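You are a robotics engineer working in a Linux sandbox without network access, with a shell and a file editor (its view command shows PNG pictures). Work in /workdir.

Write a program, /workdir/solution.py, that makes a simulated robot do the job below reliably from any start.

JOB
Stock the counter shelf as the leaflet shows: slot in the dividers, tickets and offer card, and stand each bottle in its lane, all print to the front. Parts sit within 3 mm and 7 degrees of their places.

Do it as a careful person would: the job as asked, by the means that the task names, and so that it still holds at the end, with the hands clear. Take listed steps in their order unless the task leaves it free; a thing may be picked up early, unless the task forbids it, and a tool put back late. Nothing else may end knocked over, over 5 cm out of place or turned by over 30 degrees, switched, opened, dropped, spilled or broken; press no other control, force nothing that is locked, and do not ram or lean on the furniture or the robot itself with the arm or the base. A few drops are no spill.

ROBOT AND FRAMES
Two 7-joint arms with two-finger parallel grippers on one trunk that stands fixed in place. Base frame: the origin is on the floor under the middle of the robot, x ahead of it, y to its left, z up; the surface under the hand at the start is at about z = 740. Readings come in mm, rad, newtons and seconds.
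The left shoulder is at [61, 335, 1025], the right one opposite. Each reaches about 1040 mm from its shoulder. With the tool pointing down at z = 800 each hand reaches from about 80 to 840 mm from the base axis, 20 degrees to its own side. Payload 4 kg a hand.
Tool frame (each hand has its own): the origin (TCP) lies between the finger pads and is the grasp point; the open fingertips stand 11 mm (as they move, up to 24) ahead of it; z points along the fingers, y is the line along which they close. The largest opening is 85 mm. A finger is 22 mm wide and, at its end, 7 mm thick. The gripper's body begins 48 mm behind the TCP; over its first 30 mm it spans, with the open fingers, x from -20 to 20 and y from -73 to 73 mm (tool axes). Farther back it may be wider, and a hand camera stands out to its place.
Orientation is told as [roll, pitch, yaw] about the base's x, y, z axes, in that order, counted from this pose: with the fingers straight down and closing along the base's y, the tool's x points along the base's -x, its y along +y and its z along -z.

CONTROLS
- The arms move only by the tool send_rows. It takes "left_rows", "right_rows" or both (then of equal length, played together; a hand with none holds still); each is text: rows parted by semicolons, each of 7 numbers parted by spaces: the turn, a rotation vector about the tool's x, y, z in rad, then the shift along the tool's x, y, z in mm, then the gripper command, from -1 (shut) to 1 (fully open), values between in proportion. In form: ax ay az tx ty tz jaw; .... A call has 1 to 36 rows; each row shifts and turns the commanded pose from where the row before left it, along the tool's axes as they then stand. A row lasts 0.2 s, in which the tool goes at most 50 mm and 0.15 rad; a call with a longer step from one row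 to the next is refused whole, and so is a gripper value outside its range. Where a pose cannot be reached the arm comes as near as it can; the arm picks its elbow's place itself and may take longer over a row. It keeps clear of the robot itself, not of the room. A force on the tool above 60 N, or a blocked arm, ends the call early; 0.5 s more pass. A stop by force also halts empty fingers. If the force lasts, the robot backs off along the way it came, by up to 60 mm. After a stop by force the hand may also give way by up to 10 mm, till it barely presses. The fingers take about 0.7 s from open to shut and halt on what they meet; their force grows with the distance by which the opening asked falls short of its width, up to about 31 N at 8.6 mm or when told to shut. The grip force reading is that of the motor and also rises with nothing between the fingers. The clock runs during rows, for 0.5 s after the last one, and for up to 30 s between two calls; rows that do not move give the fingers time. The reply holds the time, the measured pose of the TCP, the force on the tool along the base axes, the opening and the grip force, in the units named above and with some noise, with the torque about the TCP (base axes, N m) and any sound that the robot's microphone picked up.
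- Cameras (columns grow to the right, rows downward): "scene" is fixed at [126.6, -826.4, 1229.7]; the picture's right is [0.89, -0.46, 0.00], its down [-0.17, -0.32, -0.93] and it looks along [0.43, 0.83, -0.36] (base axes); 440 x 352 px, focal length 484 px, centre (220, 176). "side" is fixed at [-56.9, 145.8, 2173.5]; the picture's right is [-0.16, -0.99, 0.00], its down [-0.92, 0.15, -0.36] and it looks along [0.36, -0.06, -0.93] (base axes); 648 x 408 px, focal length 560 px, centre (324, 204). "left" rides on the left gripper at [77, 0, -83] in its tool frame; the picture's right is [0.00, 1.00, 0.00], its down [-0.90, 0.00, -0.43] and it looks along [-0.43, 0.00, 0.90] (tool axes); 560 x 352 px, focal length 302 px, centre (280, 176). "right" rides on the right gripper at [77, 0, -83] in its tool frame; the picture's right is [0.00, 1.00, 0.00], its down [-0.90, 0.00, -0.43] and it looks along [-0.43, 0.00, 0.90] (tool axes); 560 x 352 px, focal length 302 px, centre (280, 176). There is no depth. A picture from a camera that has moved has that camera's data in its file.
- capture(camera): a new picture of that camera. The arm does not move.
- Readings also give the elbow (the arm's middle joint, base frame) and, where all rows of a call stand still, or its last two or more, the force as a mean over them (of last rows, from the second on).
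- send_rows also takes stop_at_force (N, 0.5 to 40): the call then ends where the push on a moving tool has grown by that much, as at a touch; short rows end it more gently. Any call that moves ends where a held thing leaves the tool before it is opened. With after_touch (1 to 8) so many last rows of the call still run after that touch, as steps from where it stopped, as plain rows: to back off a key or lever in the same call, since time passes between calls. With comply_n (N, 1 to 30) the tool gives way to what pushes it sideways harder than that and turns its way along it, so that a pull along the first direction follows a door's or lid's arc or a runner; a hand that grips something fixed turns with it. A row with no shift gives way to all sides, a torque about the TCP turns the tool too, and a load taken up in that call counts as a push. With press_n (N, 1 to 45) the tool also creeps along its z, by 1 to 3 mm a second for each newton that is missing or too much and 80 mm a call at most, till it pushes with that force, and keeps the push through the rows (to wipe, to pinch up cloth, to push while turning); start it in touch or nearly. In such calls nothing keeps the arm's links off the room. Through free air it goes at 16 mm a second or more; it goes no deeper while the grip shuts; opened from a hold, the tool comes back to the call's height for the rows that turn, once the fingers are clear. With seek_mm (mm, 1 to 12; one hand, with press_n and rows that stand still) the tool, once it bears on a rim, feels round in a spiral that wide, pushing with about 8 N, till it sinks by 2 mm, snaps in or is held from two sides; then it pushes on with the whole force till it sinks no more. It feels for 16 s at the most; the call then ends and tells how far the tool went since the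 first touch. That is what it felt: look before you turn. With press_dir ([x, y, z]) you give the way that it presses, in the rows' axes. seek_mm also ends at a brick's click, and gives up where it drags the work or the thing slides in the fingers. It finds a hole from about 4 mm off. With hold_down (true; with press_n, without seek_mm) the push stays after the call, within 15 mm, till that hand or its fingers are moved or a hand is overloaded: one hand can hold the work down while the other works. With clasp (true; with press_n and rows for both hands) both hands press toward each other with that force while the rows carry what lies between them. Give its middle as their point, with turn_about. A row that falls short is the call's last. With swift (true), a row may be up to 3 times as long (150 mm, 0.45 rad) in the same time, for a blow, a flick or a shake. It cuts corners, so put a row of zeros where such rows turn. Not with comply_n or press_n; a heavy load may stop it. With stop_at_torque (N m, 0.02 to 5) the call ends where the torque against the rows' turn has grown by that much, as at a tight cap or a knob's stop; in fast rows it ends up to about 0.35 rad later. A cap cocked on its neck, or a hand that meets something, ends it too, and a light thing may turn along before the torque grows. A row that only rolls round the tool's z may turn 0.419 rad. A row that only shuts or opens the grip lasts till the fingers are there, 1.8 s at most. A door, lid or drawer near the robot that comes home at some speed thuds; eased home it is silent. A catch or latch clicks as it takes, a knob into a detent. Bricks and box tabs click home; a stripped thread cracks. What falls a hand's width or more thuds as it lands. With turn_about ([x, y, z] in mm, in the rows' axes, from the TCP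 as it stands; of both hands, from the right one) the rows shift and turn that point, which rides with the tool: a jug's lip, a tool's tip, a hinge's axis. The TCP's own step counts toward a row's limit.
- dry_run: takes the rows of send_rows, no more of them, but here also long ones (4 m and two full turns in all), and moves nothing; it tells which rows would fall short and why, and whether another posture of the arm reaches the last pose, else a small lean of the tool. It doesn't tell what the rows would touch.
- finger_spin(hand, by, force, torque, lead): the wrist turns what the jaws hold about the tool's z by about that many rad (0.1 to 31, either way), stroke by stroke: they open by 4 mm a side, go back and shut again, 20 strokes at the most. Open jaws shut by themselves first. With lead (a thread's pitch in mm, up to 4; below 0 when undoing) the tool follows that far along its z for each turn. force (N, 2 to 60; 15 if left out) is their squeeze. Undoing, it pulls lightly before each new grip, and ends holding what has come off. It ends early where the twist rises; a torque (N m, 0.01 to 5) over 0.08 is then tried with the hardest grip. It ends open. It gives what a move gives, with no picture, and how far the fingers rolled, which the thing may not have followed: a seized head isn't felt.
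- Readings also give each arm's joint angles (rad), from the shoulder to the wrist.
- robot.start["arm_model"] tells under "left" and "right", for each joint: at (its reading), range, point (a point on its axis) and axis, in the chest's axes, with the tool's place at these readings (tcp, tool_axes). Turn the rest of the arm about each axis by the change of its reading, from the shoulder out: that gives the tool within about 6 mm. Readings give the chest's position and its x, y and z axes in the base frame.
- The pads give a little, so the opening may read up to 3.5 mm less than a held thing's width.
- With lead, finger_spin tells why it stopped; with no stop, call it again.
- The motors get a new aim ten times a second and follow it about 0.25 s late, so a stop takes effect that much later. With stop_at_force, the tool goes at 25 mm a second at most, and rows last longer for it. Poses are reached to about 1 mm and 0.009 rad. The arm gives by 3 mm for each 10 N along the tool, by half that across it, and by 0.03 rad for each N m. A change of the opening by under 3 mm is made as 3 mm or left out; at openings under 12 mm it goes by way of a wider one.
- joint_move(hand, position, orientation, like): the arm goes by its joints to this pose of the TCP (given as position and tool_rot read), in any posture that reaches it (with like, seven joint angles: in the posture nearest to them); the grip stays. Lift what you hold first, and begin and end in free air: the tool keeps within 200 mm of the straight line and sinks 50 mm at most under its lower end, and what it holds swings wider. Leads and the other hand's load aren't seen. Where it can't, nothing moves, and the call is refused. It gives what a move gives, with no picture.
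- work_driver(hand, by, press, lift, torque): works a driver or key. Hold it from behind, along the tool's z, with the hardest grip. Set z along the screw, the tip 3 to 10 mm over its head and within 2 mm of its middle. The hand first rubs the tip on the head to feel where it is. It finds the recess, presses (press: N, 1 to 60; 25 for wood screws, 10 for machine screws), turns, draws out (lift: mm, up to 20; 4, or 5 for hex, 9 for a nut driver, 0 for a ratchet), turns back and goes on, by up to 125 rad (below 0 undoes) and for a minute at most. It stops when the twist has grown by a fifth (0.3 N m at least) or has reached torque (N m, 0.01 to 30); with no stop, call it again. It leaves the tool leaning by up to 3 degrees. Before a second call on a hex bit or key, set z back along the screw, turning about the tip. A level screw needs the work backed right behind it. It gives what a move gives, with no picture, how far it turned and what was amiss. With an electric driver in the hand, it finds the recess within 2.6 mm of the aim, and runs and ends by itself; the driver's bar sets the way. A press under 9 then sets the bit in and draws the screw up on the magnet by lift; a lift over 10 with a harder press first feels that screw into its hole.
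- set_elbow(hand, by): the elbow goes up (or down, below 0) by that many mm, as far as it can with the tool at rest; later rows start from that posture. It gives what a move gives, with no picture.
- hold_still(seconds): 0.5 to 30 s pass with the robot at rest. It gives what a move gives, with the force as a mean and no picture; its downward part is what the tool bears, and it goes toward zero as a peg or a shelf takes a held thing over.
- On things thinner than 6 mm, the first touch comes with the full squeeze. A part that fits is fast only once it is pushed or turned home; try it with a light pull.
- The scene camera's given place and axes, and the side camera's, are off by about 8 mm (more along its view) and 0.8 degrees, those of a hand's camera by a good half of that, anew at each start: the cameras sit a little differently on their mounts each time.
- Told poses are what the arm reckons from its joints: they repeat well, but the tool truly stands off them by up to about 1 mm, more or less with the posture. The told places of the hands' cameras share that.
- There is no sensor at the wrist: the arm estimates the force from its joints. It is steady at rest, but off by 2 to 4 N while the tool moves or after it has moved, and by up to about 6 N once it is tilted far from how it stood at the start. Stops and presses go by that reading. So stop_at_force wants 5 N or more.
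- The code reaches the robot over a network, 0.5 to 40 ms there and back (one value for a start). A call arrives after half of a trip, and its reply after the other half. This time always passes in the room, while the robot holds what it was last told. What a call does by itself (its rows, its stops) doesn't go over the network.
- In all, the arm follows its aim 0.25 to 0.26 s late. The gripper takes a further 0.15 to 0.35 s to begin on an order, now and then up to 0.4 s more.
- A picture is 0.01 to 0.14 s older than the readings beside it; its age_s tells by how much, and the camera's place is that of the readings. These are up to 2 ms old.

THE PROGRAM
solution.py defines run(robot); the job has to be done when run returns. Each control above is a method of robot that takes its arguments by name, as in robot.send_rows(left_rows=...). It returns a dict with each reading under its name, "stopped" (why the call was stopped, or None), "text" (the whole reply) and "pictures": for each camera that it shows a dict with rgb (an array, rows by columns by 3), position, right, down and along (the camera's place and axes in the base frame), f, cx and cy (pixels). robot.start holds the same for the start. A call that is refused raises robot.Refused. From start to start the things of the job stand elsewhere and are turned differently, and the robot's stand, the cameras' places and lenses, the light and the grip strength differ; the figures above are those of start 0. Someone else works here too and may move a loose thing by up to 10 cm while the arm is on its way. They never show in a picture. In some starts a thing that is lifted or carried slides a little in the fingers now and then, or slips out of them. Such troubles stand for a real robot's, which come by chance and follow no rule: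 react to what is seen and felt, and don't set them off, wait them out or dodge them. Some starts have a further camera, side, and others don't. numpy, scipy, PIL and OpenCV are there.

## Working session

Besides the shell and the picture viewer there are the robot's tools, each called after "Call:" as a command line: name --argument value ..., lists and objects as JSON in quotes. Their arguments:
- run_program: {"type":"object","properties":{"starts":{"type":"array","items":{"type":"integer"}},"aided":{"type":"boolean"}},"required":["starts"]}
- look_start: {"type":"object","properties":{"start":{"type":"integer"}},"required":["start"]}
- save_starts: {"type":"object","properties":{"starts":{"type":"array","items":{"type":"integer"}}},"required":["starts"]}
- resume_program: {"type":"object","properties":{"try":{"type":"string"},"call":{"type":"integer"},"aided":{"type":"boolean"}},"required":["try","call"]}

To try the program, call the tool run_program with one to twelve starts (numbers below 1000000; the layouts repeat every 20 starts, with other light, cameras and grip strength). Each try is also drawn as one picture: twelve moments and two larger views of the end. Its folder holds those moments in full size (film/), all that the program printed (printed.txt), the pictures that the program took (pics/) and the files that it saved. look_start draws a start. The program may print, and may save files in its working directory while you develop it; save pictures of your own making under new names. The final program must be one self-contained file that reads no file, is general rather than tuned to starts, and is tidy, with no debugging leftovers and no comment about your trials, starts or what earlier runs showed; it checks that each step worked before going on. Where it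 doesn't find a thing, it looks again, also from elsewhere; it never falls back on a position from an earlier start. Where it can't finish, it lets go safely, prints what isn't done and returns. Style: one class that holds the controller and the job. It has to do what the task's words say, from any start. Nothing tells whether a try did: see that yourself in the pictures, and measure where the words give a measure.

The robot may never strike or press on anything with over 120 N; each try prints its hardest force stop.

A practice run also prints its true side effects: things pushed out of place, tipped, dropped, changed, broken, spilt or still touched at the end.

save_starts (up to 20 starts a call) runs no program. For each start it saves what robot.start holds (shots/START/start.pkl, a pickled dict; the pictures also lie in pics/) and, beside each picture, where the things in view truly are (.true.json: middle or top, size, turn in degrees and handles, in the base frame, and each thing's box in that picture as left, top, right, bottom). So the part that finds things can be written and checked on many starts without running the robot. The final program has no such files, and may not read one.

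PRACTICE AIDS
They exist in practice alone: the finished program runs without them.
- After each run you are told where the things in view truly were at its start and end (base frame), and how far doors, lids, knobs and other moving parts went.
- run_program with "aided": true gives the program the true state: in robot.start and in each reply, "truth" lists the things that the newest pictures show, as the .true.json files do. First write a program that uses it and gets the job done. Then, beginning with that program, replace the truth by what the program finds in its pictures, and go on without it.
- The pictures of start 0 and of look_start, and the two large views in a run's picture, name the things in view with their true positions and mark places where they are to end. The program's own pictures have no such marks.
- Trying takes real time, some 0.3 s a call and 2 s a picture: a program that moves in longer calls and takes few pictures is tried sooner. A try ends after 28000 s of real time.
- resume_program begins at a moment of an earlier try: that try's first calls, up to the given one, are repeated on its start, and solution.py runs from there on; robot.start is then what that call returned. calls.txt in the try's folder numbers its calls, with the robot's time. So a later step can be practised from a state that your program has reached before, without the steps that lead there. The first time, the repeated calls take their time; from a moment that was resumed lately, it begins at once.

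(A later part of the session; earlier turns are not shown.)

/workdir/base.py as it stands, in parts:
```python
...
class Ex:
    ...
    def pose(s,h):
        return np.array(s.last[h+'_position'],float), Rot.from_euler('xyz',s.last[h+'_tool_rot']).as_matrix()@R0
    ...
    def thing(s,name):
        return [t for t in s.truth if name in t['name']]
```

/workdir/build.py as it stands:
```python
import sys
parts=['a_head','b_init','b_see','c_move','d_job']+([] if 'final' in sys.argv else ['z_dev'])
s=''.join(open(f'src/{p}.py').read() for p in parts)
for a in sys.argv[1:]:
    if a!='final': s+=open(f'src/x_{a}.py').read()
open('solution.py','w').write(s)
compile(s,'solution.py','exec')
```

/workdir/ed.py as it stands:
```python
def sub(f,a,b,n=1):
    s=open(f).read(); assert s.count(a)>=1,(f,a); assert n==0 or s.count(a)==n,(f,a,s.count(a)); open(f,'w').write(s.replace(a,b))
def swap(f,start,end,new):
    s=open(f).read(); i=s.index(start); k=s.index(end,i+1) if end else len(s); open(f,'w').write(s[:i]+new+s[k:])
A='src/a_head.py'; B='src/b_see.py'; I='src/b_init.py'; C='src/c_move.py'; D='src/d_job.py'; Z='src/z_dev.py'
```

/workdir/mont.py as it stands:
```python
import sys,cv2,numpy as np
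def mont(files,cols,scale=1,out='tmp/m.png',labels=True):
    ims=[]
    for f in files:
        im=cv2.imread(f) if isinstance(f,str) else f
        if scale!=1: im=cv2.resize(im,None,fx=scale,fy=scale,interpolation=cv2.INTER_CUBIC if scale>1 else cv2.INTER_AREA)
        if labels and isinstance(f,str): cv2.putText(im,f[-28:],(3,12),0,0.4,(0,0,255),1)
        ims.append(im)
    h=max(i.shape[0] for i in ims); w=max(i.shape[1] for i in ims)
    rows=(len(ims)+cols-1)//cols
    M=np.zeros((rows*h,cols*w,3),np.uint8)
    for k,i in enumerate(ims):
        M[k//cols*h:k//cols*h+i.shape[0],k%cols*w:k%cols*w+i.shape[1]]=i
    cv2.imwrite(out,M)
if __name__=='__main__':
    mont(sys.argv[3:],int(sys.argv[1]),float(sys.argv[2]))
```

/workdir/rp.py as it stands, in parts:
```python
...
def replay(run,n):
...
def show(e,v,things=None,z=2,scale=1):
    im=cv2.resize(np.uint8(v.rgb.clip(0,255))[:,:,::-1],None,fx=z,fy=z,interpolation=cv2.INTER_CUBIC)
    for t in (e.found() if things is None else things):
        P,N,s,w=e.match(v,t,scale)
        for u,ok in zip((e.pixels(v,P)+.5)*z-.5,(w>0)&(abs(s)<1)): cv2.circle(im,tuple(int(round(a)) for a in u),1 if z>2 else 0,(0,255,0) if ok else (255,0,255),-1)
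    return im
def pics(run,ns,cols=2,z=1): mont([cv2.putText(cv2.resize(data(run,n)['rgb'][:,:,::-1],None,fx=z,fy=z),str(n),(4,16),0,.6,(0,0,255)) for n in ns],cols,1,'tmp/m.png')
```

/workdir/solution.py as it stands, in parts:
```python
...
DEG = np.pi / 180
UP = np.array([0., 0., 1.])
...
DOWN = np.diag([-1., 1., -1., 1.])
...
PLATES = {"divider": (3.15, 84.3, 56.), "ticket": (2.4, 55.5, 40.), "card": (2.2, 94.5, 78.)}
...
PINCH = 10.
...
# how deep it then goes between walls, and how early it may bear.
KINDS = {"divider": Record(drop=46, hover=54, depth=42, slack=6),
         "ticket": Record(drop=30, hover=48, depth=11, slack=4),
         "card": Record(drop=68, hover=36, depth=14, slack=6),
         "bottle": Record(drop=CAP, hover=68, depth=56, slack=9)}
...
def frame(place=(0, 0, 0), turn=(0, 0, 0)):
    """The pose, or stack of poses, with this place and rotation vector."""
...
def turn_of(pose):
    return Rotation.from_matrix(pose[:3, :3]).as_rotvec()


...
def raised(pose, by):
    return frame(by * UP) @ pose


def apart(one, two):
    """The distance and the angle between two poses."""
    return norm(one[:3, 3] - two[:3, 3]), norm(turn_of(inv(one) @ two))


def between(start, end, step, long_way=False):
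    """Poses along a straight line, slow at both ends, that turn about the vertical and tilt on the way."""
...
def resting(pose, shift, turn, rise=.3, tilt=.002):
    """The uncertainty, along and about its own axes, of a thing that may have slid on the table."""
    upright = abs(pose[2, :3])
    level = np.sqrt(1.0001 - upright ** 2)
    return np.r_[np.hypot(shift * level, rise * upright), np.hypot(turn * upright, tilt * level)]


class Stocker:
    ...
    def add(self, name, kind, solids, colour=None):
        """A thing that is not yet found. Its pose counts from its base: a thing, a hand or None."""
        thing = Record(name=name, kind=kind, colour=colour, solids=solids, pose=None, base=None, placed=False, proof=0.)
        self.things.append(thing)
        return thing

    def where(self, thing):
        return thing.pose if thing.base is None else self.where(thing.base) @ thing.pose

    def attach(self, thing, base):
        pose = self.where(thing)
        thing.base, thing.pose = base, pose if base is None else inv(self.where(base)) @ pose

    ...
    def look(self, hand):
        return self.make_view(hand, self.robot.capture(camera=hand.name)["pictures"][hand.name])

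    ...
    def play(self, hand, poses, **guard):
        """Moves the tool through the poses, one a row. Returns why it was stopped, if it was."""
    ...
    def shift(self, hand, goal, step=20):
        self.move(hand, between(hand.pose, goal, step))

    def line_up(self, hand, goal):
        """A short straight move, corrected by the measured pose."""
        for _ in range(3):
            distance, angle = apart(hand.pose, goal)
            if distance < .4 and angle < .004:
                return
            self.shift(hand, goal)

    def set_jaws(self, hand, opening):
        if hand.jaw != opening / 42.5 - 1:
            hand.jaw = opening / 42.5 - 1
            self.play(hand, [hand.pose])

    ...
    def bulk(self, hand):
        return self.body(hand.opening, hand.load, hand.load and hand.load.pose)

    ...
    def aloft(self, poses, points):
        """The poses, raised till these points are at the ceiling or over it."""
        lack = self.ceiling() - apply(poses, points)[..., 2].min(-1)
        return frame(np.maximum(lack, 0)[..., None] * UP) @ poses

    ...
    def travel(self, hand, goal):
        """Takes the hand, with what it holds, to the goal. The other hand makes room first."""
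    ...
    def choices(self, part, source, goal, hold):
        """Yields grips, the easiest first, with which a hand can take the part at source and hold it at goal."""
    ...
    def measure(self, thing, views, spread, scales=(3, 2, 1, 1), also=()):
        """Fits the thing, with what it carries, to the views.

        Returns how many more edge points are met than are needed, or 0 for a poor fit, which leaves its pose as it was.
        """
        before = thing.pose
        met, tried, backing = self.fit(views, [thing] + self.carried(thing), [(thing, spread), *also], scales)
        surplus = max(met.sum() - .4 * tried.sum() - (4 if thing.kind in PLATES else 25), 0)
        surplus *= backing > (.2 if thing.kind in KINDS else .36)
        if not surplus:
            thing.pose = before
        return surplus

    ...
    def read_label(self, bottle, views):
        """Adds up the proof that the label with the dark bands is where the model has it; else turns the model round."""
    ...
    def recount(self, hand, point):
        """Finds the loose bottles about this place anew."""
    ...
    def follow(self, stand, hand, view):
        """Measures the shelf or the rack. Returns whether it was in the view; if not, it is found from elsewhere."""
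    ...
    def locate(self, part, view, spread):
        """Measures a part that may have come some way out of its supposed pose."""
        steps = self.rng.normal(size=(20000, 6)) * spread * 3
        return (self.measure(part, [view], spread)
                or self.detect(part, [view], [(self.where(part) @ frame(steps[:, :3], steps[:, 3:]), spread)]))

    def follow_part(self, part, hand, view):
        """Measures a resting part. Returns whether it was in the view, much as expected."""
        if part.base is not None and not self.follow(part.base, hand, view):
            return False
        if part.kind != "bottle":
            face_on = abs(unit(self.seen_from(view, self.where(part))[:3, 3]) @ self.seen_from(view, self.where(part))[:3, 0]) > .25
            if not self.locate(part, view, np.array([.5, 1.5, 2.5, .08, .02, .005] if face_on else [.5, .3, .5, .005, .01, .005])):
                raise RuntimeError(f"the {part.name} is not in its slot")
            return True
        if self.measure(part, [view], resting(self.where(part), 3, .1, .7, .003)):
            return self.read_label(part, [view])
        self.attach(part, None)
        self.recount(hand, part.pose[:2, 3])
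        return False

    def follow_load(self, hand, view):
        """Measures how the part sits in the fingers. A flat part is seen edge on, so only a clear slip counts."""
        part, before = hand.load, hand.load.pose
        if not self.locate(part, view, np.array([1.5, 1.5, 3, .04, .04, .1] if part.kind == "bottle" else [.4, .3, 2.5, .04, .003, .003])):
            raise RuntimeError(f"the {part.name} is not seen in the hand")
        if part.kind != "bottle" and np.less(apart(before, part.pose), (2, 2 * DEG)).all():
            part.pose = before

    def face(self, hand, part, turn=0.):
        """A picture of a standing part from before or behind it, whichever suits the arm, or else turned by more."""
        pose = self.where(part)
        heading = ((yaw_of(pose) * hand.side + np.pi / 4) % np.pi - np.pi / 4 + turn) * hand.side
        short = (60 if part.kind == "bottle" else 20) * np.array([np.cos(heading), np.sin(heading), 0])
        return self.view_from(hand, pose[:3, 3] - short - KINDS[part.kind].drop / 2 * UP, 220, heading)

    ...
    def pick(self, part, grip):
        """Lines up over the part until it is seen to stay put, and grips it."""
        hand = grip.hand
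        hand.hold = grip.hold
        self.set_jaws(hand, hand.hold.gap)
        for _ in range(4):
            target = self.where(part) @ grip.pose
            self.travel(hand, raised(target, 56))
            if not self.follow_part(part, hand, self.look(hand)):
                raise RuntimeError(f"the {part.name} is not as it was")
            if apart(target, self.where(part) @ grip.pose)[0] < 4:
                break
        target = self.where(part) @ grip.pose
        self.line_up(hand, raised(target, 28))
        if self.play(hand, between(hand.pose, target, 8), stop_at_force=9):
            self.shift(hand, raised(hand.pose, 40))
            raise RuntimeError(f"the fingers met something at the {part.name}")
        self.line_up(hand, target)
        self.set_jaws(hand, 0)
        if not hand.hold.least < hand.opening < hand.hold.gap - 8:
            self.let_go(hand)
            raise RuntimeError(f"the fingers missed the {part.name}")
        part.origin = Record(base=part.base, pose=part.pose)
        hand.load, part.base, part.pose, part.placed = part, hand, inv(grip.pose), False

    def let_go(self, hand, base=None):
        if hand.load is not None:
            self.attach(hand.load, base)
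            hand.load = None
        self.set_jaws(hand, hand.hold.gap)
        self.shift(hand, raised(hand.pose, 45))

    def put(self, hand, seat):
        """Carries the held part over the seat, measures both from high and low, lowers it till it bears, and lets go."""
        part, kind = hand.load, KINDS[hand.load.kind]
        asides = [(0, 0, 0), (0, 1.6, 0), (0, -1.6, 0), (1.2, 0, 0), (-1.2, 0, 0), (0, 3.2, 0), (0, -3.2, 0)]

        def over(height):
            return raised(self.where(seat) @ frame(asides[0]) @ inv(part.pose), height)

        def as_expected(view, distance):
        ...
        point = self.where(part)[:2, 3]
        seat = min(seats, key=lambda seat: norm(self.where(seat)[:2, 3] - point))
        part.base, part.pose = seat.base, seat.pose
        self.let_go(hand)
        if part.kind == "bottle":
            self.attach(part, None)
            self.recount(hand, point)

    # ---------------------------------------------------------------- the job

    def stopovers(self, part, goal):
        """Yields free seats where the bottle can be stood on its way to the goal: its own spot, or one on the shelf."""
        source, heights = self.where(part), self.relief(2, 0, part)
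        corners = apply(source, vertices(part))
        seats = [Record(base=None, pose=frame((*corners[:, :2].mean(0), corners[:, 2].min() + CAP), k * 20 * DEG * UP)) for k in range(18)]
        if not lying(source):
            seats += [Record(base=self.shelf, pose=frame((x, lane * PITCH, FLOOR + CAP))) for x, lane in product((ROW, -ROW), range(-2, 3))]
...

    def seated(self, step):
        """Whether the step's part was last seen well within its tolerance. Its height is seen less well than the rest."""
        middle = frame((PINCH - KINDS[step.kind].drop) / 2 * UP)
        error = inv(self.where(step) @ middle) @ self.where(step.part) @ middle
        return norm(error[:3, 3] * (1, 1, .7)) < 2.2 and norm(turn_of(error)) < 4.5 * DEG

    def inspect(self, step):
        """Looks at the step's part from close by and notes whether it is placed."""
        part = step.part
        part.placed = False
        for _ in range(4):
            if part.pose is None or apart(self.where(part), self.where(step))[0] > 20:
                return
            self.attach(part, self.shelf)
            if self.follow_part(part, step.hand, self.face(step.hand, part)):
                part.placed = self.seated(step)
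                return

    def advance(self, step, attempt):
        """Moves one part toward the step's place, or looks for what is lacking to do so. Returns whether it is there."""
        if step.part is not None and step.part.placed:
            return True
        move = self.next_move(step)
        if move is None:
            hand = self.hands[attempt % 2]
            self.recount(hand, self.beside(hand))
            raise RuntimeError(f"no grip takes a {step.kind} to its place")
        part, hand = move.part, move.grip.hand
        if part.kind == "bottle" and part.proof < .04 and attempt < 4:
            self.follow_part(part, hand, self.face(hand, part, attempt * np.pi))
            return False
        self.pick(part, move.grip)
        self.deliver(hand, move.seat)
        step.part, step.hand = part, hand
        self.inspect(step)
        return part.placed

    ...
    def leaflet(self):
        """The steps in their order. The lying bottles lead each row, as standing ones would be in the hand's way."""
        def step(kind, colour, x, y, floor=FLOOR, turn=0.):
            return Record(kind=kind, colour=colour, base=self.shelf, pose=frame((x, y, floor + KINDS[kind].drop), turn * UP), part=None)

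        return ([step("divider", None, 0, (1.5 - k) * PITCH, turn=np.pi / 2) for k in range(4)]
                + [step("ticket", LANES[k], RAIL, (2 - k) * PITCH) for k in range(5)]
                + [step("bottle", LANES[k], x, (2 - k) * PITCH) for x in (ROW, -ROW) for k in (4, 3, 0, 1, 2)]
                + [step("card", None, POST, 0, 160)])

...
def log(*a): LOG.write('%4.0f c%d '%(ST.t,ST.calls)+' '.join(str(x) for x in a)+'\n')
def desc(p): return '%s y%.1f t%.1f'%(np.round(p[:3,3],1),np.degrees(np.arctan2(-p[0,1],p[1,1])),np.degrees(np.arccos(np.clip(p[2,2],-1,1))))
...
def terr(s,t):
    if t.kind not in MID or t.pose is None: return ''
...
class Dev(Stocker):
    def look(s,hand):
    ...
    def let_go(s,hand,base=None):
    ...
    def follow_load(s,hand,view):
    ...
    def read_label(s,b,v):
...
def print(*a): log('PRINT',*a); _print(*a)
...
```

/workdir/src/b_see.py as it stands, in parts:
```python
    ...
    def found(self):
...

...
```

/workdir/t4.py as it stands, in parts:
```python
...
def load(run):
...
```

```bash
cd /workdir && python - <<'E'
from ed import *
sub(A,"hover=54, depth=42, slack=6","hover=54, depth=42, slack=14")
sub(A,"hover=36, depth=14, slack=6","hover=36, depth=13, slack=4")
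sub(D,"backing > (.2 if thing.kind in KINDS else .36)","backing > (.15 if thing.kind in KINDS else .3)")
sub(D,"POST, 0, 160)","POST, 0, 161)")
swap(D,"    def follow_part(","    def face(",'''    def follow_part(self, part, hand, view):
        """Measures a resting bottle, or what a flat part stands in. Returns whether it was in the view, much as expected."""
        if part.base is not None and not self.follow(part.base, hand, view):
            return False
        if part.kind in PLATES:
            return True
        if self.measure(part, [view], resting(self.where(part), 3, .1, .7, .003)):
            return self.read_label(part, [view])
        self.attach(part, None)
        self.recount(hand, part.pose[:2, 3])
        return False

    def find_plate(self, hand, part, seats):
        """Measures a flat part in whichever of the seats it stands, seen from several sides if need be. Else it is lost."""
        for turn, seat in product((0, np.pi, .6, np.pi - .6), seats):
            part.base, part.pose = seat.base, seat.pose
            view = self.face(hand, part, turn)
            if self.follow(seat.base, hand, view) and self.locate(part, view, np.array([.5, 1.5, 2, .06, .02, .005])):
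                return
        part.pose = None

    def follow_bottle_in_hand(self, hand, view):
        """Measures how the bottle sits in the fingers, in which it mostly just slides down."""
        if not self.measure(hand.load, [view], np.array([.7, .7, 4, .01, .01, .05])):
            self.locate(hand.load, view, np.array([1.5, 1.5, 3, .04, .04, .1]))

''')
sub(D,'''            self.let_go(hand)
            raise RuntimeError(f"the fingers missed the {part.name}")
        part.origin = Record(base=part.base, pose=part.pose)
''','''            self.retrieve(hand, part, [part.origin])
            raise RuntimeError(f"the fingers missed the {part.name}")
''')
sub(D,'''        self.set_jaws(hand, 0)
''','''        self.set_jaws(hand, 0)
        part.origin = Record(base=part.base, pose=part.pose)
''')
swap(D,"    def put(","    # ---------------------------------------------------------------- the job",'''    def lower(self, hand, goal, height):
        """Lines the tool up this high over the goal and lowers it till it bears. Returns how far over the goal that is."""
        if not self.play(hand, between(hand.pose, raised(goal, height), 7), stop_at_force=8):
            self.line_up(hand, raised(goal, height))
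            self.play(hand, [raised(goal, by) for by in (*range(height - 4, 4, -4), *np.arange(4, -7, -1.5))], stop_at_force=6)
        return hand.pose[2, 3] - goal[2, 3]

    def put(self, hand, seat):
        """Carries the held part over the seat, measures from high and low, lowers the part till it bears, and lets go."""
        part, kind = hand.load, KINDS[hand.load.kind]
        asides = [(0, 0, 0), (0, 1.6, 0), (0, -1.6, 0), (1.2, 0, 0), (-1.2, 0, 0), (0, 3.2, 0), (0, -3.2, 0)]

        def over(height, across=0):
            return raised(self.where(seat) @ frame(np.add(asides[0], (across, 0, 0))) @ inv(part.pose), height)

        def as_expected(distance):
            before, view = over(0), self.look(hand)
            if part.kind == "bottle":
                self.follow_bottle_in_hand(hand, view)
            seen = seat.base is None or self.follow(seat.base, hand, view)
            return seen and np.less(apart(before, over(0)), (distance, distance / 50)).all()

        for _ in range(len(asides) + 1):
            if not any(grip.hand is hand and norm(turn_of(part.pose @ grip.pose)) < 17 * DEG
                       for grip in self.choices(part, self.where(seat), self.where(seat), hand.hold)):
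                raise RuntimeError(f"the grip on the {part.name} does not suit its place")
            self.travel(hand, self.aloft(over(kind.hover), self.bulk(hand)))
            if not as_expected(8):
                continue
            if hand.pose[2, 3] > over(kind.hover + 20)[2, 3]:
                self.line_up(hand, over(hand.pose[2, 3] - over(0)[2, 3]))
                if self.play(hand, between(hand.pose, over(kind.hover), 7), stop_at_force=8) or not as_expected(7):
                    continue
            early = self.lower(hand, over(0), kind.depth + 12)
            if early < kind.slack:
                self.let_go(hand, seat.base)
                part.pose = seat.pose
                return
            if kind.depth < 20:
                # In so shallow a slot a part that has slid down in the fingers bears like one that missed: the rim tells.
                self.shift(hand, raised(hand.pose, kind.depth + 6))
                slid = self.lower(hand, over(kind.depth, across=4), 15)
                if slid > 2:
                    part.pose = part.pose @ frame(-slid * UP)
                if early - slid < kind.slack:
                    continue
            asides.append(asides.pop(0))
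        raise RuntimeError(f"the {part.name} does not go into its place")

    def deliver(self, hand, seat):
        """Puts the held part in the seat or, after setbacks, back where it was. Looks for it if it slips out."""
        part = hand.load
        for target in (seat, seat, part.origin, part.origin):
            try:
                self.put(hand, target)
                if target is not seat:
                    self.retrieve(hand, part, [target])
                return
            except RuntimeError as setback:
                print("Setback:", setback)
                if hand.load is None:
                    return self.retrieve(hand, part, [part.origin, target])
        raise RuntimeError(f"the {part.name} cannot be put down")

    def retrieve(self, hand, part, seats):
        """Looks for a part that is not in the hand, first in the nearest of the seats."""
        point = self.where(part)[:2, 3]
        seats = sorted(seats, key=lambda seat: norm(self.where(seat)[:2, 3] - point))
        self.let_go(hand)
        if part.kind in PLATES:
            return self.find_plate(hand, part, seats)
        part.base, part.pose = None, self.where(seats[0])
        self.recount(hand, point)

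''')
swap(D,"    def seated(","    def advance(",'''    def seated(self, step):
        """Whether the step's part was last seen well within its tolerance. A slot leaves a flat part little choice."""
        middle = frame((PINCH - KINDS[step.kind].drop) / 2 * UP)
        error = inv(self.where(step) @ middle) @ self.where(step.part) @ middle
        return norm(error[:3, 3] * ((1, .7, .35) if step.kind in PLATES else (1, 1, .7))) < 2.2 and norm(turn_of(error)) < 4.5 * DEG

    def inspect(self, step):
        """Looks at the step's part from close by and notes whether it is placed."""
        part = step.part
        part.placed = False
        for _ in range(4):
            if part.pose is None or apart(self.where(part), self.where(step))[0] > 20:
                return
            self.attach(part, self.shelf)
            if part.kind in PLATES:
                self.find_plate(step.hand, part, [step])
                if part.pose is not None and self.seated(step):
                    part.placed, part.pose = True, step.pose
                return
            if self.follow_part(part, step.hand, self.face(step.hand, part)):
                part.placed = self.seated(step)
                return

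''')
swap(Z,"    def follow_load(","    def inspect(",'''    def follow_bottle_in_hand(s,hand,view):
        super().follow_bottle_in_hand(hand,view); p=hand.load
        log('  LOAD',hand.name,'w',hand.opening,'in tool',desc(DOWN@p.pose),'world tilt %.0f'%np.degrees(np.arccos(s.where(p)[2,2])),terr(s,p))
    def lower(s,hand,goal,height):
        r=super().lower(hand,goal,height); log('  LOWER %.1f'%r,terr(s,hand.load)); return r
''')
E
python build.py; python -m pyflakes solution.py 2>/dev/null | head
```

```text
(no output)
```

Call:
run_program --starts '[23,20,29]' --aided true

```text
start 23: the program ran to its end; ended at 1742 s after 757 calls; force stops 0; side effects: none; picture: runs/015_start23/film.png
truly, at the start (base frame, mm): counter shelf middle [519.0, -35.0, 827.0], turned -77.0 degrees; shelf divider middle [303.0, 84.0, 776.0], turned -86.0 degrees; shelf divider middle [341.0, 87.0, 776.0], turned -86.0 degrees; shelf divider middle [310.0, -18.0, 776.0], turned -86.0 degrees; shelf divider middle [348.0, -15.0, 776.0], turned -86.0 degrees; shelf ticket middle [361.0, -196.0, 768.0], turned -86.0 degrees; shelf ticket middle [317.0, -119.0, 768.0], turned -86.0 degrees; shelf ticket middle [396.0, -154.0, 768.0], turned -86.0 degrees; shelf ticket middle [323.0, -199.0, 768.0], turned -86.0 degrees; shelf ticket middle [355.0, -117.0, 768.0], turned -86.0 degrees; special offer card middle [382.0, 39.0, 787.0], turned -86.0 degrees; small toilet gel bottle middle [386.0, -336.0, 819.0], turned -68.0 degrees; small toilet gel bottle middle [475.0, -428.0, 819.0], turned 112.0 degrees; small floor cleaner bottle middle [396.0, -450.0, 819.0], turned 86.0 degrees; small floor cleaner bottle middle [556.0, -329.0, 819.0], turned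 -123.0 degrees; small dish liquid bottle middle [455.0, -310.0, 819.0], turned -140.0 degrees
truly, at the end (base frame, mm): counter shelf middle [519.0, -35.0, 827.0], turned -77.0 degrees; shelf divider middle [334.0, 83.0, 761.0], turned -86.0 degrees; shelf divider middle [497.0, 65.0, 776.0], turned 13.0 degrees; shelf divider middle [509.0, 21.0, 771.0], turned -138.0 degrees; shelf divider middle [505.0, 21.0, 749.0], turned -76.0 degrees; shelf ticket middle [361.0, -196.0, 768.0], turned -86.0 degrees; shelf ticket middle [317.0, -119.0, 768.0], turned -86.0 degrees; shelf ticket middle [396.0, -154.0, 768.0], turned -86.0 degrees; shelf ticket middle [323.0, -199.0, 768.0], turned -86.0 degrees; shelf ticket middle [355.0, -116.0, 768.0], turned -86.0 degrees; special offer card middle [382.0, 39.0, 787.0], turned -86.0 degrees; small toilet gel bottle middle [386.0, -336.0, 819.0], turned -68.0 degrees; small toilet gel bottle middle [475.0, -428.0, 819.0], turned 112.0 degrees; small floor cleaner bottle middle [396.0, -450.0, 819.0], turned 86.0 degrees; small floor cleaner bottle middle [556.0, -329.0, 819.0], turned -123.0 degrees; small dish liquid bottle middle [455.0, -310.0, 819.0], turned -140.0 degrees
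Setback: the right hand has lost its part
Setback: the divider 2 does not go into its place
Setback: the right hand has lost its part
Setback: the fingers missed the divider 2
Setback: the divider 0 does not go into its place
Setback: the divider 0 does not go into its place
Setback: the right hand has lost its part
Setback: the divider 0 is not as it was
Setback: the divider 0 is not as it was
Setback: the divider 0 is not as it was
Setback: the divider 0 is not as it was
Setback: the divider 0 is not as it was
Setback: the divider 0 is not as it was
Stopped, as too many setbacks. Not done: divider, divider, blue ticket, green ticket, yellow ticket, red ticket, red ticket, red bottle, red bottle, blue bottle, green bottle, yellow bottle, red bottle, red bottle, blue bottle, green bottle, yellow bottle, card.

start 20: the program ran to its end; ended at 815 s after 423 calls; force stops 0; side effects: none; picture: runs/015_start20/film.png
truly, at the start (base frame, mm): counter shelf middle [577.0, 26.0, 827.0], turned 85.0 degrees; shelf divider middle [340.0, 150.0, 776.0], turned -84.0 degrees; shelf divider middle [377.0, 155.0, 776.0], turned -84.0 degrees; shelf divider middle [351.0, 49.0, 776.0], turned -84.0 degrees; shelf divider middle [388.0, 53.0, 776.0], turned -84.0 degrees; shelf ticket middle [408.0, -128.0, 768.0], turned -84.0 degrees; shelf ticket middle [362.0, -52.0, 768.0], turned -84.0 degrees; shelf ticket middle [441.0, -84.0, 768.0], turned -84.0 degrees; shelf ticket middle [370.0, -132.0, 768.0], turned -84.0 degrees; shelf ticket middle [399.0, -48.0, 768.0], turned -84.0 degrees; special offer card middle [421.0, 108.0, 787.0], turned -84.0 degrees; small toilet gel bottle middle [452.0, -243.0, 819.0], turned -64.0 degrees;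 small toilet gel bottle middle [547.0, -329.0, 819.0], turned 116.0 degrees; small floor cleaner bottle middle [463.0, -338.0, 819.0], turned -9.0 degrees; small floor cleaner bottle middle [621.0, -224.0, 819.0], turned -119.0 degrees; small dish liquid bottle middle [546.0, -216.0, 819.0], turned -130.0 degrees
truly, at the end (base frame, mm): counter shelf middle [577.0, 26.0, 827.0], turned 85.0 degrees; shelf divider middle [585.0, 128.0, 776.0], turned 175.0 degrees; shelf divider middle [579.0, 60.0, 776.0], turned 175.0 degrees; shelf divider middle [574.0, -8.0, 776.0], turned 175.0 degrees; shelf divider middle [567.0, -75.0, 776.0], turned 175.0 degrees; shelf ticket middle [631.0, -115.0, 768.0], turned 85.0 degrees; shelf ticket middle [636.0, -47.0, 768.0], turned 85.0 degrees; shelf ticket middle [643.0, 20.0, 768.0], turned 85.0 degrees; shelf ticket middle [654.0, 157.0, 768.0], turned 85.0 degrees; shelf ticket middle [648.0, 88.0, 768.0], turned 85.0 degrees; special offer card middle [420.0, 108.0, 787.0], turned -84.0 degrees; small toilet gel bottle middle [452.0, -243.0, 819.0], turned -64.0 degrees; small toilet gel bottle middle [547.0, -329.0, 819.0], turned 116.0 degrees; small floor cleaner bottle middle [463.0, -338.0, 819.0], turned -9.0 degrees; small floor cleaner bottle middle [621.0, -224.0, 819.0], turned -119.0 degrees; small dish liquid bottle middle [546.0, -216.0, 819.0], turned -130.0 degrees
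Setback: the left hand finds no way
Setback: the left hand finds no way
Setback: the red bottle 4 is not as it was
Setback: the fingers met something at the red bottle 9
Setback: the fingers met something at the red bottle 9
Setback: the fingers met something at the red bottle 9
Setback: the fingers met something at the red bottle 9
Setback: the fingers met something at the red bottle 9
Setback: the fingers met something at the red bottle 9
Stopped, as too many setbacks. Not done: red bottle, red bottle, blue bottle, green bottle, yellow bottle, red bottle, red bottle, blue bottle, green bottle, yellow bottle, card.

start 29: the program ran to its end; ended at 725 s after 420 calls; force stops 0; side effects: none; picture: runs/015_start29/film.png
truly, at the start (base frame, mm): counter shelf middle [647.0, 17.0, 827.0], turned -97.0 degrees; shelf divider middle [457.0, 176.0, 776.0], turned -95.0 degrees; shelf divider middle [495.0, 173.0, 776.0], turned -95.0 degrees; shelf divider middle [447.0, 75.0, 776.0], turned -95.0 degrees; shelf divider middle [485.0, 71.0, 776.0], turned -95.0 degrees; shelf ticket middle [468.0, -110.0, 768.0], turned -95.0 degrees; shelf ticket middle [438.0, -27.0, 768.0], turned -95.0 degrees; shelf ticket middle [509.0, -74.0, 768.0], turned -95.0 degrees; shelf ticket middle [430.0, -106.0, 768.0], turned -95.0 degrees; shelf ticket middle [475.0, -30.0, 768.0], turned -95.0 degrees; special offer card middle [528.0, 118.0, 787.0], turned -95.0 degrees; small toilet gel bottle middle [512.0, -249.0, 819.0], turned -74.0 degrees; small toilet gel bottle middle [592.0, -333.0, 819.0], turned 6.0 degrees; small floor cleaner bottle middle [506.0, -345.0, 819.0], turned -19.0 degrees; small floor cleaner bottle middle [682.0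, -260.0, 819.0], turned -129.0 degrees; small dish liquid bottle middle [597.0, -255.0, 819.0], turned 36.0 degrees
truly, at the end (base frame, mm): counter shelf middle [647.0, 17.0, 827.0], turned -97.0 degrees; shelf divider middle [634.0, -84.0, 776.0], turned -7.0 degrees; shelf divider middle [658.0, 119.0, 776.0], turned -7.0 degrees; shelf divider middle [643.0, -16.0, 776.0], turned -7.0 degrees; shelf divider middle [650.0, 51.0, 776.0], turned -7.0 degrees; shelf ticket middle [597.0, 161.0, 768.0], turned -97.0 degrees; shelf ticket middle [589.0, 92.0, 768.0], turned -97.0 degrees; shelf ticket middle [581.0, 25.0, 768.0], turned -97.0 degrees; shelf ticket middle [565.0, -111.0, 768.0], turned -97.0 degrees; shelf ticket middle [573.0, -41.0, 768.0], turned -97.0 degrees; special offer card middle [527.0, 119.0, 787.0], turned -95.0 degrees; small toilet gel bottle middle [512.0, -249.0, 819.0], turned -74.0 degrees; small toilet gel bottle middle [592.0, -333.0, 819.0], turned 6.0 degrees; small floor cleaner bottle middle [506.0, -345.0, 819.0], turned -19.0 degrees; small floor cleaner bottle middle [682.0, -260.0, 819.0], turned -129.0 degrees; small dish liquid bottle middle [597.0, -255.0, 819.0], turned 36.0 degrees
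Setback: the red bottle 4 is not as it was
Setback: the fingers met something at the red bottle 9
Setback: the fingers met something at the red bottle 9
Setback: the fingers met something at the red bottle 9
Setback: the fingers met something at the red bottle 9
Setback: the fingers met something at the red bottle 9
Setback: the fingers met something at the red bottle 9
Setback: the fingers met something at the red bottle 9
Setback: the fingers met something at the red bottle 9
Stopped, as too many setbacks. Not done: red bottle, red bottle, blue bottle, green bottle, yellow bottle, red bottle, red bottle, blue bottle, green bottle, yellow bottle, card.
```

```bash
cd /workdir && cat > l.sh <<'E'
#!/bin/bash
# l.sh RUN_START FROM_CALL TO_CALL [EXCLUDE] [width]
awk -v a=$2 -v b=$3 '{c=substr($2,2)+0; if(c>=a&&c<=b)print}' runs/$1/log.txt | grep -vE "${4:-look#|search}" | sed -E 's/  +/ /g; s/\[ /[/g; s/ \]/]/g; s/stopped: stopped in (row [0-9]+).{0,20}: the (force|held)[^[]*/stop \1 \2 /; s/ T\?//; s/^ *[0-9]+ //' | cut -c1-${5:-115}
E
chmod +x l.sh; ./l.sh 015_start23 35 330 "look#|search|fit (shelf|rack)" | head -70
```

```text
c48 held w 2.7 Terr [0.4 -0.7 0.8] 0 tt0
c61 stop row 20 force [2.7, 85.3] [[497.2, 64.6, 810.5]]
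c61 LOWER -0.0 Terr [0.3 -0.4 1.] -0 tt0
c61 release [0.8 102.2 54.] y89.9 t0.0 F [-0.2, 0.0, -0.1] Terr [0.3 -0.4 1.] -0 tt0
c66 fit divider 1 107/108 b0.93 d [0.1 -0.5 -0.1] [0. -0.2 0.] Terr [0.4 0.3 1.2] -0 tt0
c66 INSPECT divider 1 True [0. 0. 0.] [0. -0. 0.] Terr [-0. 0.1 1.2] -0 tt0 real 281 cpu 74
c66 PICK divider 3 None right 0.00 [348.7 -15.2 794.7] y4.2 t0.0 grip [0. 3.3 17.1] y-90.0 t11.2
c80 held w 2.7 Terr [-0.1 1.9 0.6] 0 tt1
c82 stop row 27 held [14.7, 0.0] [[498.4, -3.3, 991.1]]
c82 SOUND ['heard: thud']
c82 PRINT Setback: the right hand has lost its part
c87 fit divider 3 2/102 b0.04 d [0. 0.2 -0.] [0.2 -0. -0.] Terr [5.4 -20.4 27.9] 88 tt90
c90 fit divider 3 1/81 b0.04 d [0. 0.5 0.] [1.1 -0. 0.] Terr [38.4 4.3 0.3] 0 tt0
c94 fit divider 3 2/101 b0.04 d [-0. -1. -0.2] [-0.7 -0. 0.] Terr [7. -19. 27.6] 88 tt90
c97 fit divider 3 1/80 b0.04 d [-0. 0.1 -0.] [0.1 0. -0.] Terr [37.3 3.7 -0.5] 0 tt0
c100 fit divider 3 37/72 b0.28 d [0.9 0.4 -5.6] [3.8 0.7 0.1] Terr [4. -19.9 22.8] 88 tt90
c103 fit divider 3 5/78 b0.06 d [-0. -1.6 1.] [-1. -0.1 -0.] Terr [7.8 -19.7 29.3] 88 tt90
c107 fit divider 3 4/100 b0.05 d [0. -1.5 -0.] [-0.5 0. 0.] Terr [7.3 -19.1 27.7] 88 tt90
c110 fit divider 3 36/72 b0.27 d [0.8 0. -5.1] [3.5 0.7 0.1] Terr [4.6 -20.2 23.1] 88 tt90
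c110 INSPECT divider 3 True [0. 0. 0.] [-0. -0. -0.] Terr [5.8 -20.5 28.2] 88 tt90 real 378 cpu 79
c110 PICK divider 2 None right 0.00 [309.3 -16.2 793.5] y4.1 t0.4 grip [0. 3.3 17.1] y-90.0 t11.2
c121 held w 2.7 Terr [-0.7 0.4 0.2] -0 tt0
c235 PRINT Setback: the divider 2 does not go into its place
c316 stop row 18 held [14.7, 0.0] [[533.4, -56.0, 1014.2]]
c316 SOUND ['heard: thud']
c316 PRINT Setback: the right hand has lost its part
c330 fit divider 2 0/80 b0.04 d [0. -0.1 0.] [-0.2 -0. -0.]
```

```bash
cd /workdir && for s in 20 29; do echo == $s; ./l.sh 015_start$s 35 1000 "look#|search|fit (shelf|rack|div|tick)|held w|release|LOWER -?[01]\." | grep -vE "PICK (div|tick)|stop row" | head -34; grep -A12 "PICK red bottle 9" runs/015_start$s/log.txt | grep -E "stopped|look" | head -3; done
```

```text
== 20
c64 INSPECT divider 3 True [-0. 0. 0.] [-0. -0. 0.] Terr [1.1 1.1 0.3] 0 tt0 real 267 cpu 76
c91 INSPECT divider 2 True [-0. 0. 0.] [0. 0. -0.] Terr [-0.3 0.7 0.4] 0 tt0 real 335 cpu 77
c122 INSPECT divider 1 True [0. 0. 0.] [-0. 0. -0.] Terr [0.7 1.2 0.8] 0 tt0 real 418 cpu 78
c151 INSPECT divider 0 True [0. -0. 0.] [-0. -0. 0.] Terr [0.4 0.9 0.5] 0 tt0 real 489 cpu 80
c184 INSPECT ticket 3 True [0. -0. 0.] [-0. -0. 0.] Terr [-0.4 0.9 -0.3] 0 tt0 real 575 cpu 81
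c245 INSPECT ticket 0 True [0. -0. 0.] [0. -0. 0.] Terr [0.2 0.5 0.6] 0 tt0 real 842 cpu 106
c276 INSPECT ticket 4 True [0. 0. 0.] [0. 0. 0.] Terr [-1. 1.2 0.1] 0 tt0 real 926 cpu 108
c309 INSPECT ticket 1 True [0. 0. 0.] [0. 0. 0.] Terr [-0.4 1.9 0.4] 0 tt0 real 1019 cpu 109
c338 INSPECT ticket 2 True [-0. 0. 0.] [-0. -0. 0.] Terr [-0.4 0.3 -0.] 0 tt0 real 1100 cpu 111
c338 PICK red bottle 4 red left 0.25 [506.3 302.8 761.2] y-81.7 t89.8 grip [-12.9 0. -69.3] y180.0 t70.0
c342 fit red bottle 4 391/480 b0.57 d [0.1 -0.6 0.4] [0. 0.2 -0.]
c353 fit red bottle 4 363/563 b0.32 d [0.4 0.2 0.4] [0.3 0.3 -0.6]
c353 LOAD left w 53.2 in tool [-70.1 -0.2 11.4] y179.5 t70.3 world tilt 1
c358 fit red bottle 4 369/547 b0.40 d [-0.1 -0.3 -0.] [-1.2 0. 1.3]
c358 LOAD left w 53.2 in tool [-70. 0.1 11.5] y-179.0 t70.3 world tilt 1
c365 INSPECT red bottle 4 False [85.9 -190.4 -3.2] [-0.2 -0.1 84.9] real 1164 cpu 112
c365 PICK red bottle 4 red left 0.45 [497.7 361.9 883.1] y-100.0 t0.0 grip [3.2 0. 16.7] y-0.0 t11.2
c366 PRINT Setback: the left hand finds no way
c366 PICK red bottle 4 red left 0.45 [497.7 361.9 883.1] y-100.0 t0.0 grip [3.2 0. 16.7] y-0.0 t11.2
c366 PRINT Setback: the left hand finds no way
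c366 PICK red bottle 4 red left 0.45 [497.7 361.9 883.1] y-100.0 t0.0 grip [3.2 0. 16.7] y-0.0 t11.2
c370 fit red bottle 4 22/267 b0.02 d [0.3 2.9 -0.] [-0. -0. -1.]
c377 fit red bottle 3 257/349 b0.58 d [-0.4 -0.3 0.7] [-0.2 0. -0.] [344.6 278.7 761.9] y-81.5 t89.7
c377 fit red bottle 4 10/337 b0.01 d [0.4 0.6 -0.] [0. 0. 0.9] [498.2 361.4 883.1] y-99.1 t0.0
c377 fit red bottle 8 275/408 b0.48 d [0.3 0.3 -0.3] [0.1 0. 0.] [406.4 416.9 760.5] y98.1 t90.1
c377 fit red bottle 9 222/417 b0.30 d [-0.1 -0.5 0.2] [-0.1 0. -0.] [586.2 314.1 761.3] y-81.6 t89.9
c377 PRINT Setback: the red bottle 4 is not as it was
c377 PICK red bottle 9 red left 0.15 [586.2 314.1 761.3] y-81.6 t89.9 grip [-12.9 0. -69.3] y180.0 t70.0
c378 SOUND ['heard: thud']
c381 fit red bottle 9 327/483 b0.19 d [-0.3 6.3 -0.] [-4.1 0.2 -0.] [592.5 315.1 761.6] y-77.6 t90.1
c386 PRINT Setback: the fingers met something at the red bottle 9
c386 PICK red bottle 9 red left 0.35 [592.5 315.1 761.6] y-77.6 t90.1 grip [-12.9 0. -69.3] y180.0 t70.0
c388 fit red bottle 9 323/479 b0.17 d [0.2 0.1 0.2] [0. 0.1 -0.]
c393 PRINT Setback: the fingers met something at the red bottle 9
 766 c381  look#61 left [575.5 381.6 829.4] y98.6 t19.7 w 63.3 q567 [-0.6  1.1  1.9] model -0.9 s0.00
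 771 c385   stopped: stopped in row 4 (left hand): the force on the tool changed by as much as w [63.3, 14.8] [[578.7, 382.9, 792.5]]
 774 c388  look#62 left [578.1 382.6 830.9] y102.6 t20.0 w 63.3 q567 [-0.6  1.1  1.8] model -0.8 s0.00
== 29
c66 INSPECT divider 1 True [0. 0. 0.] [0. 0. 0.] Terr [0.1 0.9 1.2] 0 tt0 real 279 cpu 77
c97 INSPECT divider 3 True [0. 0. 0.] [0. 0. 0.] Terr [0.2 1.3 0.8] 0 tt0 real 369 cpu 78
c137 INSPECT divider 2 True [0. -0. -0.] [-0. 0. 0.] Terr [-0.8 2.2 0.3] 0 tt0 real 491 cpu 89
c162 LOWER 39.1 Terr [-0.1 1. 1.1] 0 tt0
c180 INSPECT divider 0 True [0. 0. 0.] [-0. -0. -0.] Terr [-0.3 1.3 0.6] 0 tt0 real 600 cpu 91
c206 INSPECT ticket 3 True [0. 0. 0.] [0. 0. 0.] Terr [-0.3 0.8 0.6] 0 tt0 real 661 cpu 93
c232 INSPECT ticket 0 True [0. 0. -0.] [-0. 0. 0.] Terr [-0.2 2.1 0.] 0 tt0 real 723 cpu 94
c261 INSPECT ticket 4 True [-0. 0. 0.] [0. 0. 0.] Terr [-0.6 1.8 0.4] 0 tt0 real 788 cpu 96
c293 INSPECT ticket 1 True [0. 0. 0.] [-0. 0. -0.] Terr [-0.8 -0.4 0.3] 0 tt0 real 861 cpu 97
c321 INSPECT ticket 2 True [0. 0. 0.] [0. -0. -0.] Terr [-0.6 2.1 -0.1] 0 tt0 real 925 cpu 98
c321 PICK red bottle 4 red left 0.16 [634.8 278.4 761.7] y-93.4 t89.9 grip [-13.5 0. -71.6] y180.0 t80.0
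c327 fit red bottle 4 434/487 b0.73 d [0.3 -1. 1.7] [0.1 0.3 -0.]
c338 fit red bottle 4 404/533 b0.40 d [1.7 -0.5 -0.2] [-0.2 0.4 0.1]
c338 LOAD left w 53.2 in tool [-73. 0.5 -2.5] y-179.7 t80.4 world tilt 1
c343 fit red bottle 4 356/530 b0.29 d [-0.3 0. -0.1] [0.7 0.1 -0.6]
c343 LOAD left w 53.2 in tool [-72.8 0.5 -2.3] y179.5 t80.4 world tilt 0
c348 LOWER 3.2
c350 INSPECT red bottle 4 False [-66.1 452.9 -4.7] [-0.2 -0.1 -73.2] real 993 cpu 99
c350 PICK red bottle 4 red left 0.39 [638.3 338.1 883.6] y-80.0 t0.0 grip [-9.2 0. 17.] y180.0 t33.8
c354 fit red bottle 4 10/126 b0.06 d [-0.4 -2.9 0.] [-0. 0. -0.6]
c360 fit red bottle 3 260/446 b0.49 d [0.2 -0.8 0.7] [0. 0. 0.] [470.4 287.8 761.3] y-93.4 t90.2
c360 fit red bottle 4 7/287 b0.02 d [0.3 -0.4 -0.] [-0. 0. 0.9] [638. 337.7 883.6] y-79.1 t0.0
c360 fit red bottle 8 225/435 b0.33 d [0.5 1. -0.7] [-0.2 -0. 0.] [559.2 410.1 761.1] y86.6 t90.1
c360 fit red bottle 9 276/395 b0.51 d [-0.3 -0.7 0.9] [-0.1 0. 0.] [714.9 273. 760.6] y-93.6 t90.2
c360 PRINT Setback: the red bottle 4 is not as it was
c360 PICK red bottle 9 red left 0.18 [714.9 273. 760.6] y-93.6 t90.2 grip [-12.9 0. -69.3] y180.0 t70.0
c361 SOUND ['heard: thud']
c364 fit red bottle 9 402/477 b0.53 d [-0.4 4.2 -5.6] [4.9 0.3 0.] [719.5 278.2 761.] y-98.5 t90.4
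c367 fit red bottle 9 395/476 b0.53 d [0.5 -0. -0.2] [0. 0.1 0.]
c370 PRINT Setback: the fingers met something at the red bottle 9
c370 PICK red bottle 9 red left 0.58 [719.5 278.4 760.5] y-98.5 t90.6 grip [-12.9 0. -69.3] y180.0 t70.0
c372 fit red bottle 9 396/485 b0.48 d [0.2 0. -0.2] [-0. 0.1 0.]
c377 PRINT Setback: the fingers met something at the red bottle 9
c377 PICK red bottle 9 red left 0.78 [719.5 278.6 760.3] y-98.5 t90.7 grip [-12.9 0. -69.3] y180.0 t70.0
 658 c364  look#58 left [720.1 341.9 829.1] y86.6 t19.9 w 62.7 q567 [0.5 1.3 1.3] model -1.2 s0.62
 662 c367  look#59 left [729.9 347.  831. ] y81.5 t20.6 w 63.1 q567 [0.5 1.3 1.4] model -1.3 s0.63
 665 c369   stopped: stopped in row 5 (left hand): the force on the tool changed by as much as w [63.1, 14.8] [[733.8, 346.4, 798.0]]
```

```bash
cd /workdir && ./l.sh 015_start20 350 378 "search" 150 | grep -E "look|release|LOWER|DRY|stop"; python - <<'E'
from rp import *
ims=[]
for n in (56,57,58,59):
    e,v=replay('015_start20',n); ims.append(show(e,v,[t for t in e.found() if t.kind=='bottle'],z=1))
mont(ims,2,1,'tmp/m.png')
E
```

```text
c353 look#56 left [499.2 374.2 995.7] y79.9 t70.0 w 53.2 q567 [-0.2 1.6 1.9] model -2.3 s0.57
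c358 look#57 left [499. 375.9 881.] y80.7 t70.4 w 53.2 q567 [-0.1 1.5 2.1] model -2.5 s0.63
c363 stop row 22 force [53.2, 14.8] [[501.0, 375.8, 813.3]]
c363 LOWER -0.0
c363 release [497.6 363.4 883.1] y-99.7 t0.0 F [0.2, 0.7, 3.7]
c370 look#58 left [496.3 358.7 955.8] y-100.3 t11.4 w 52.9 q567 [-1. 1.5 -0.4] model 1.8 s0.15
c374 look#59 left [450.7 279.1 1018.3] y60.5 t0.3 w 52.9 q567 [-0.4 1.3 2.4] model -1.7 s0.09
c377 look#60 left [579.6 314.9 1019.1] y149.7 t0.4 w 52.9 q567 [-0.8 1.6 1.1] model -0.3 s0.24
```

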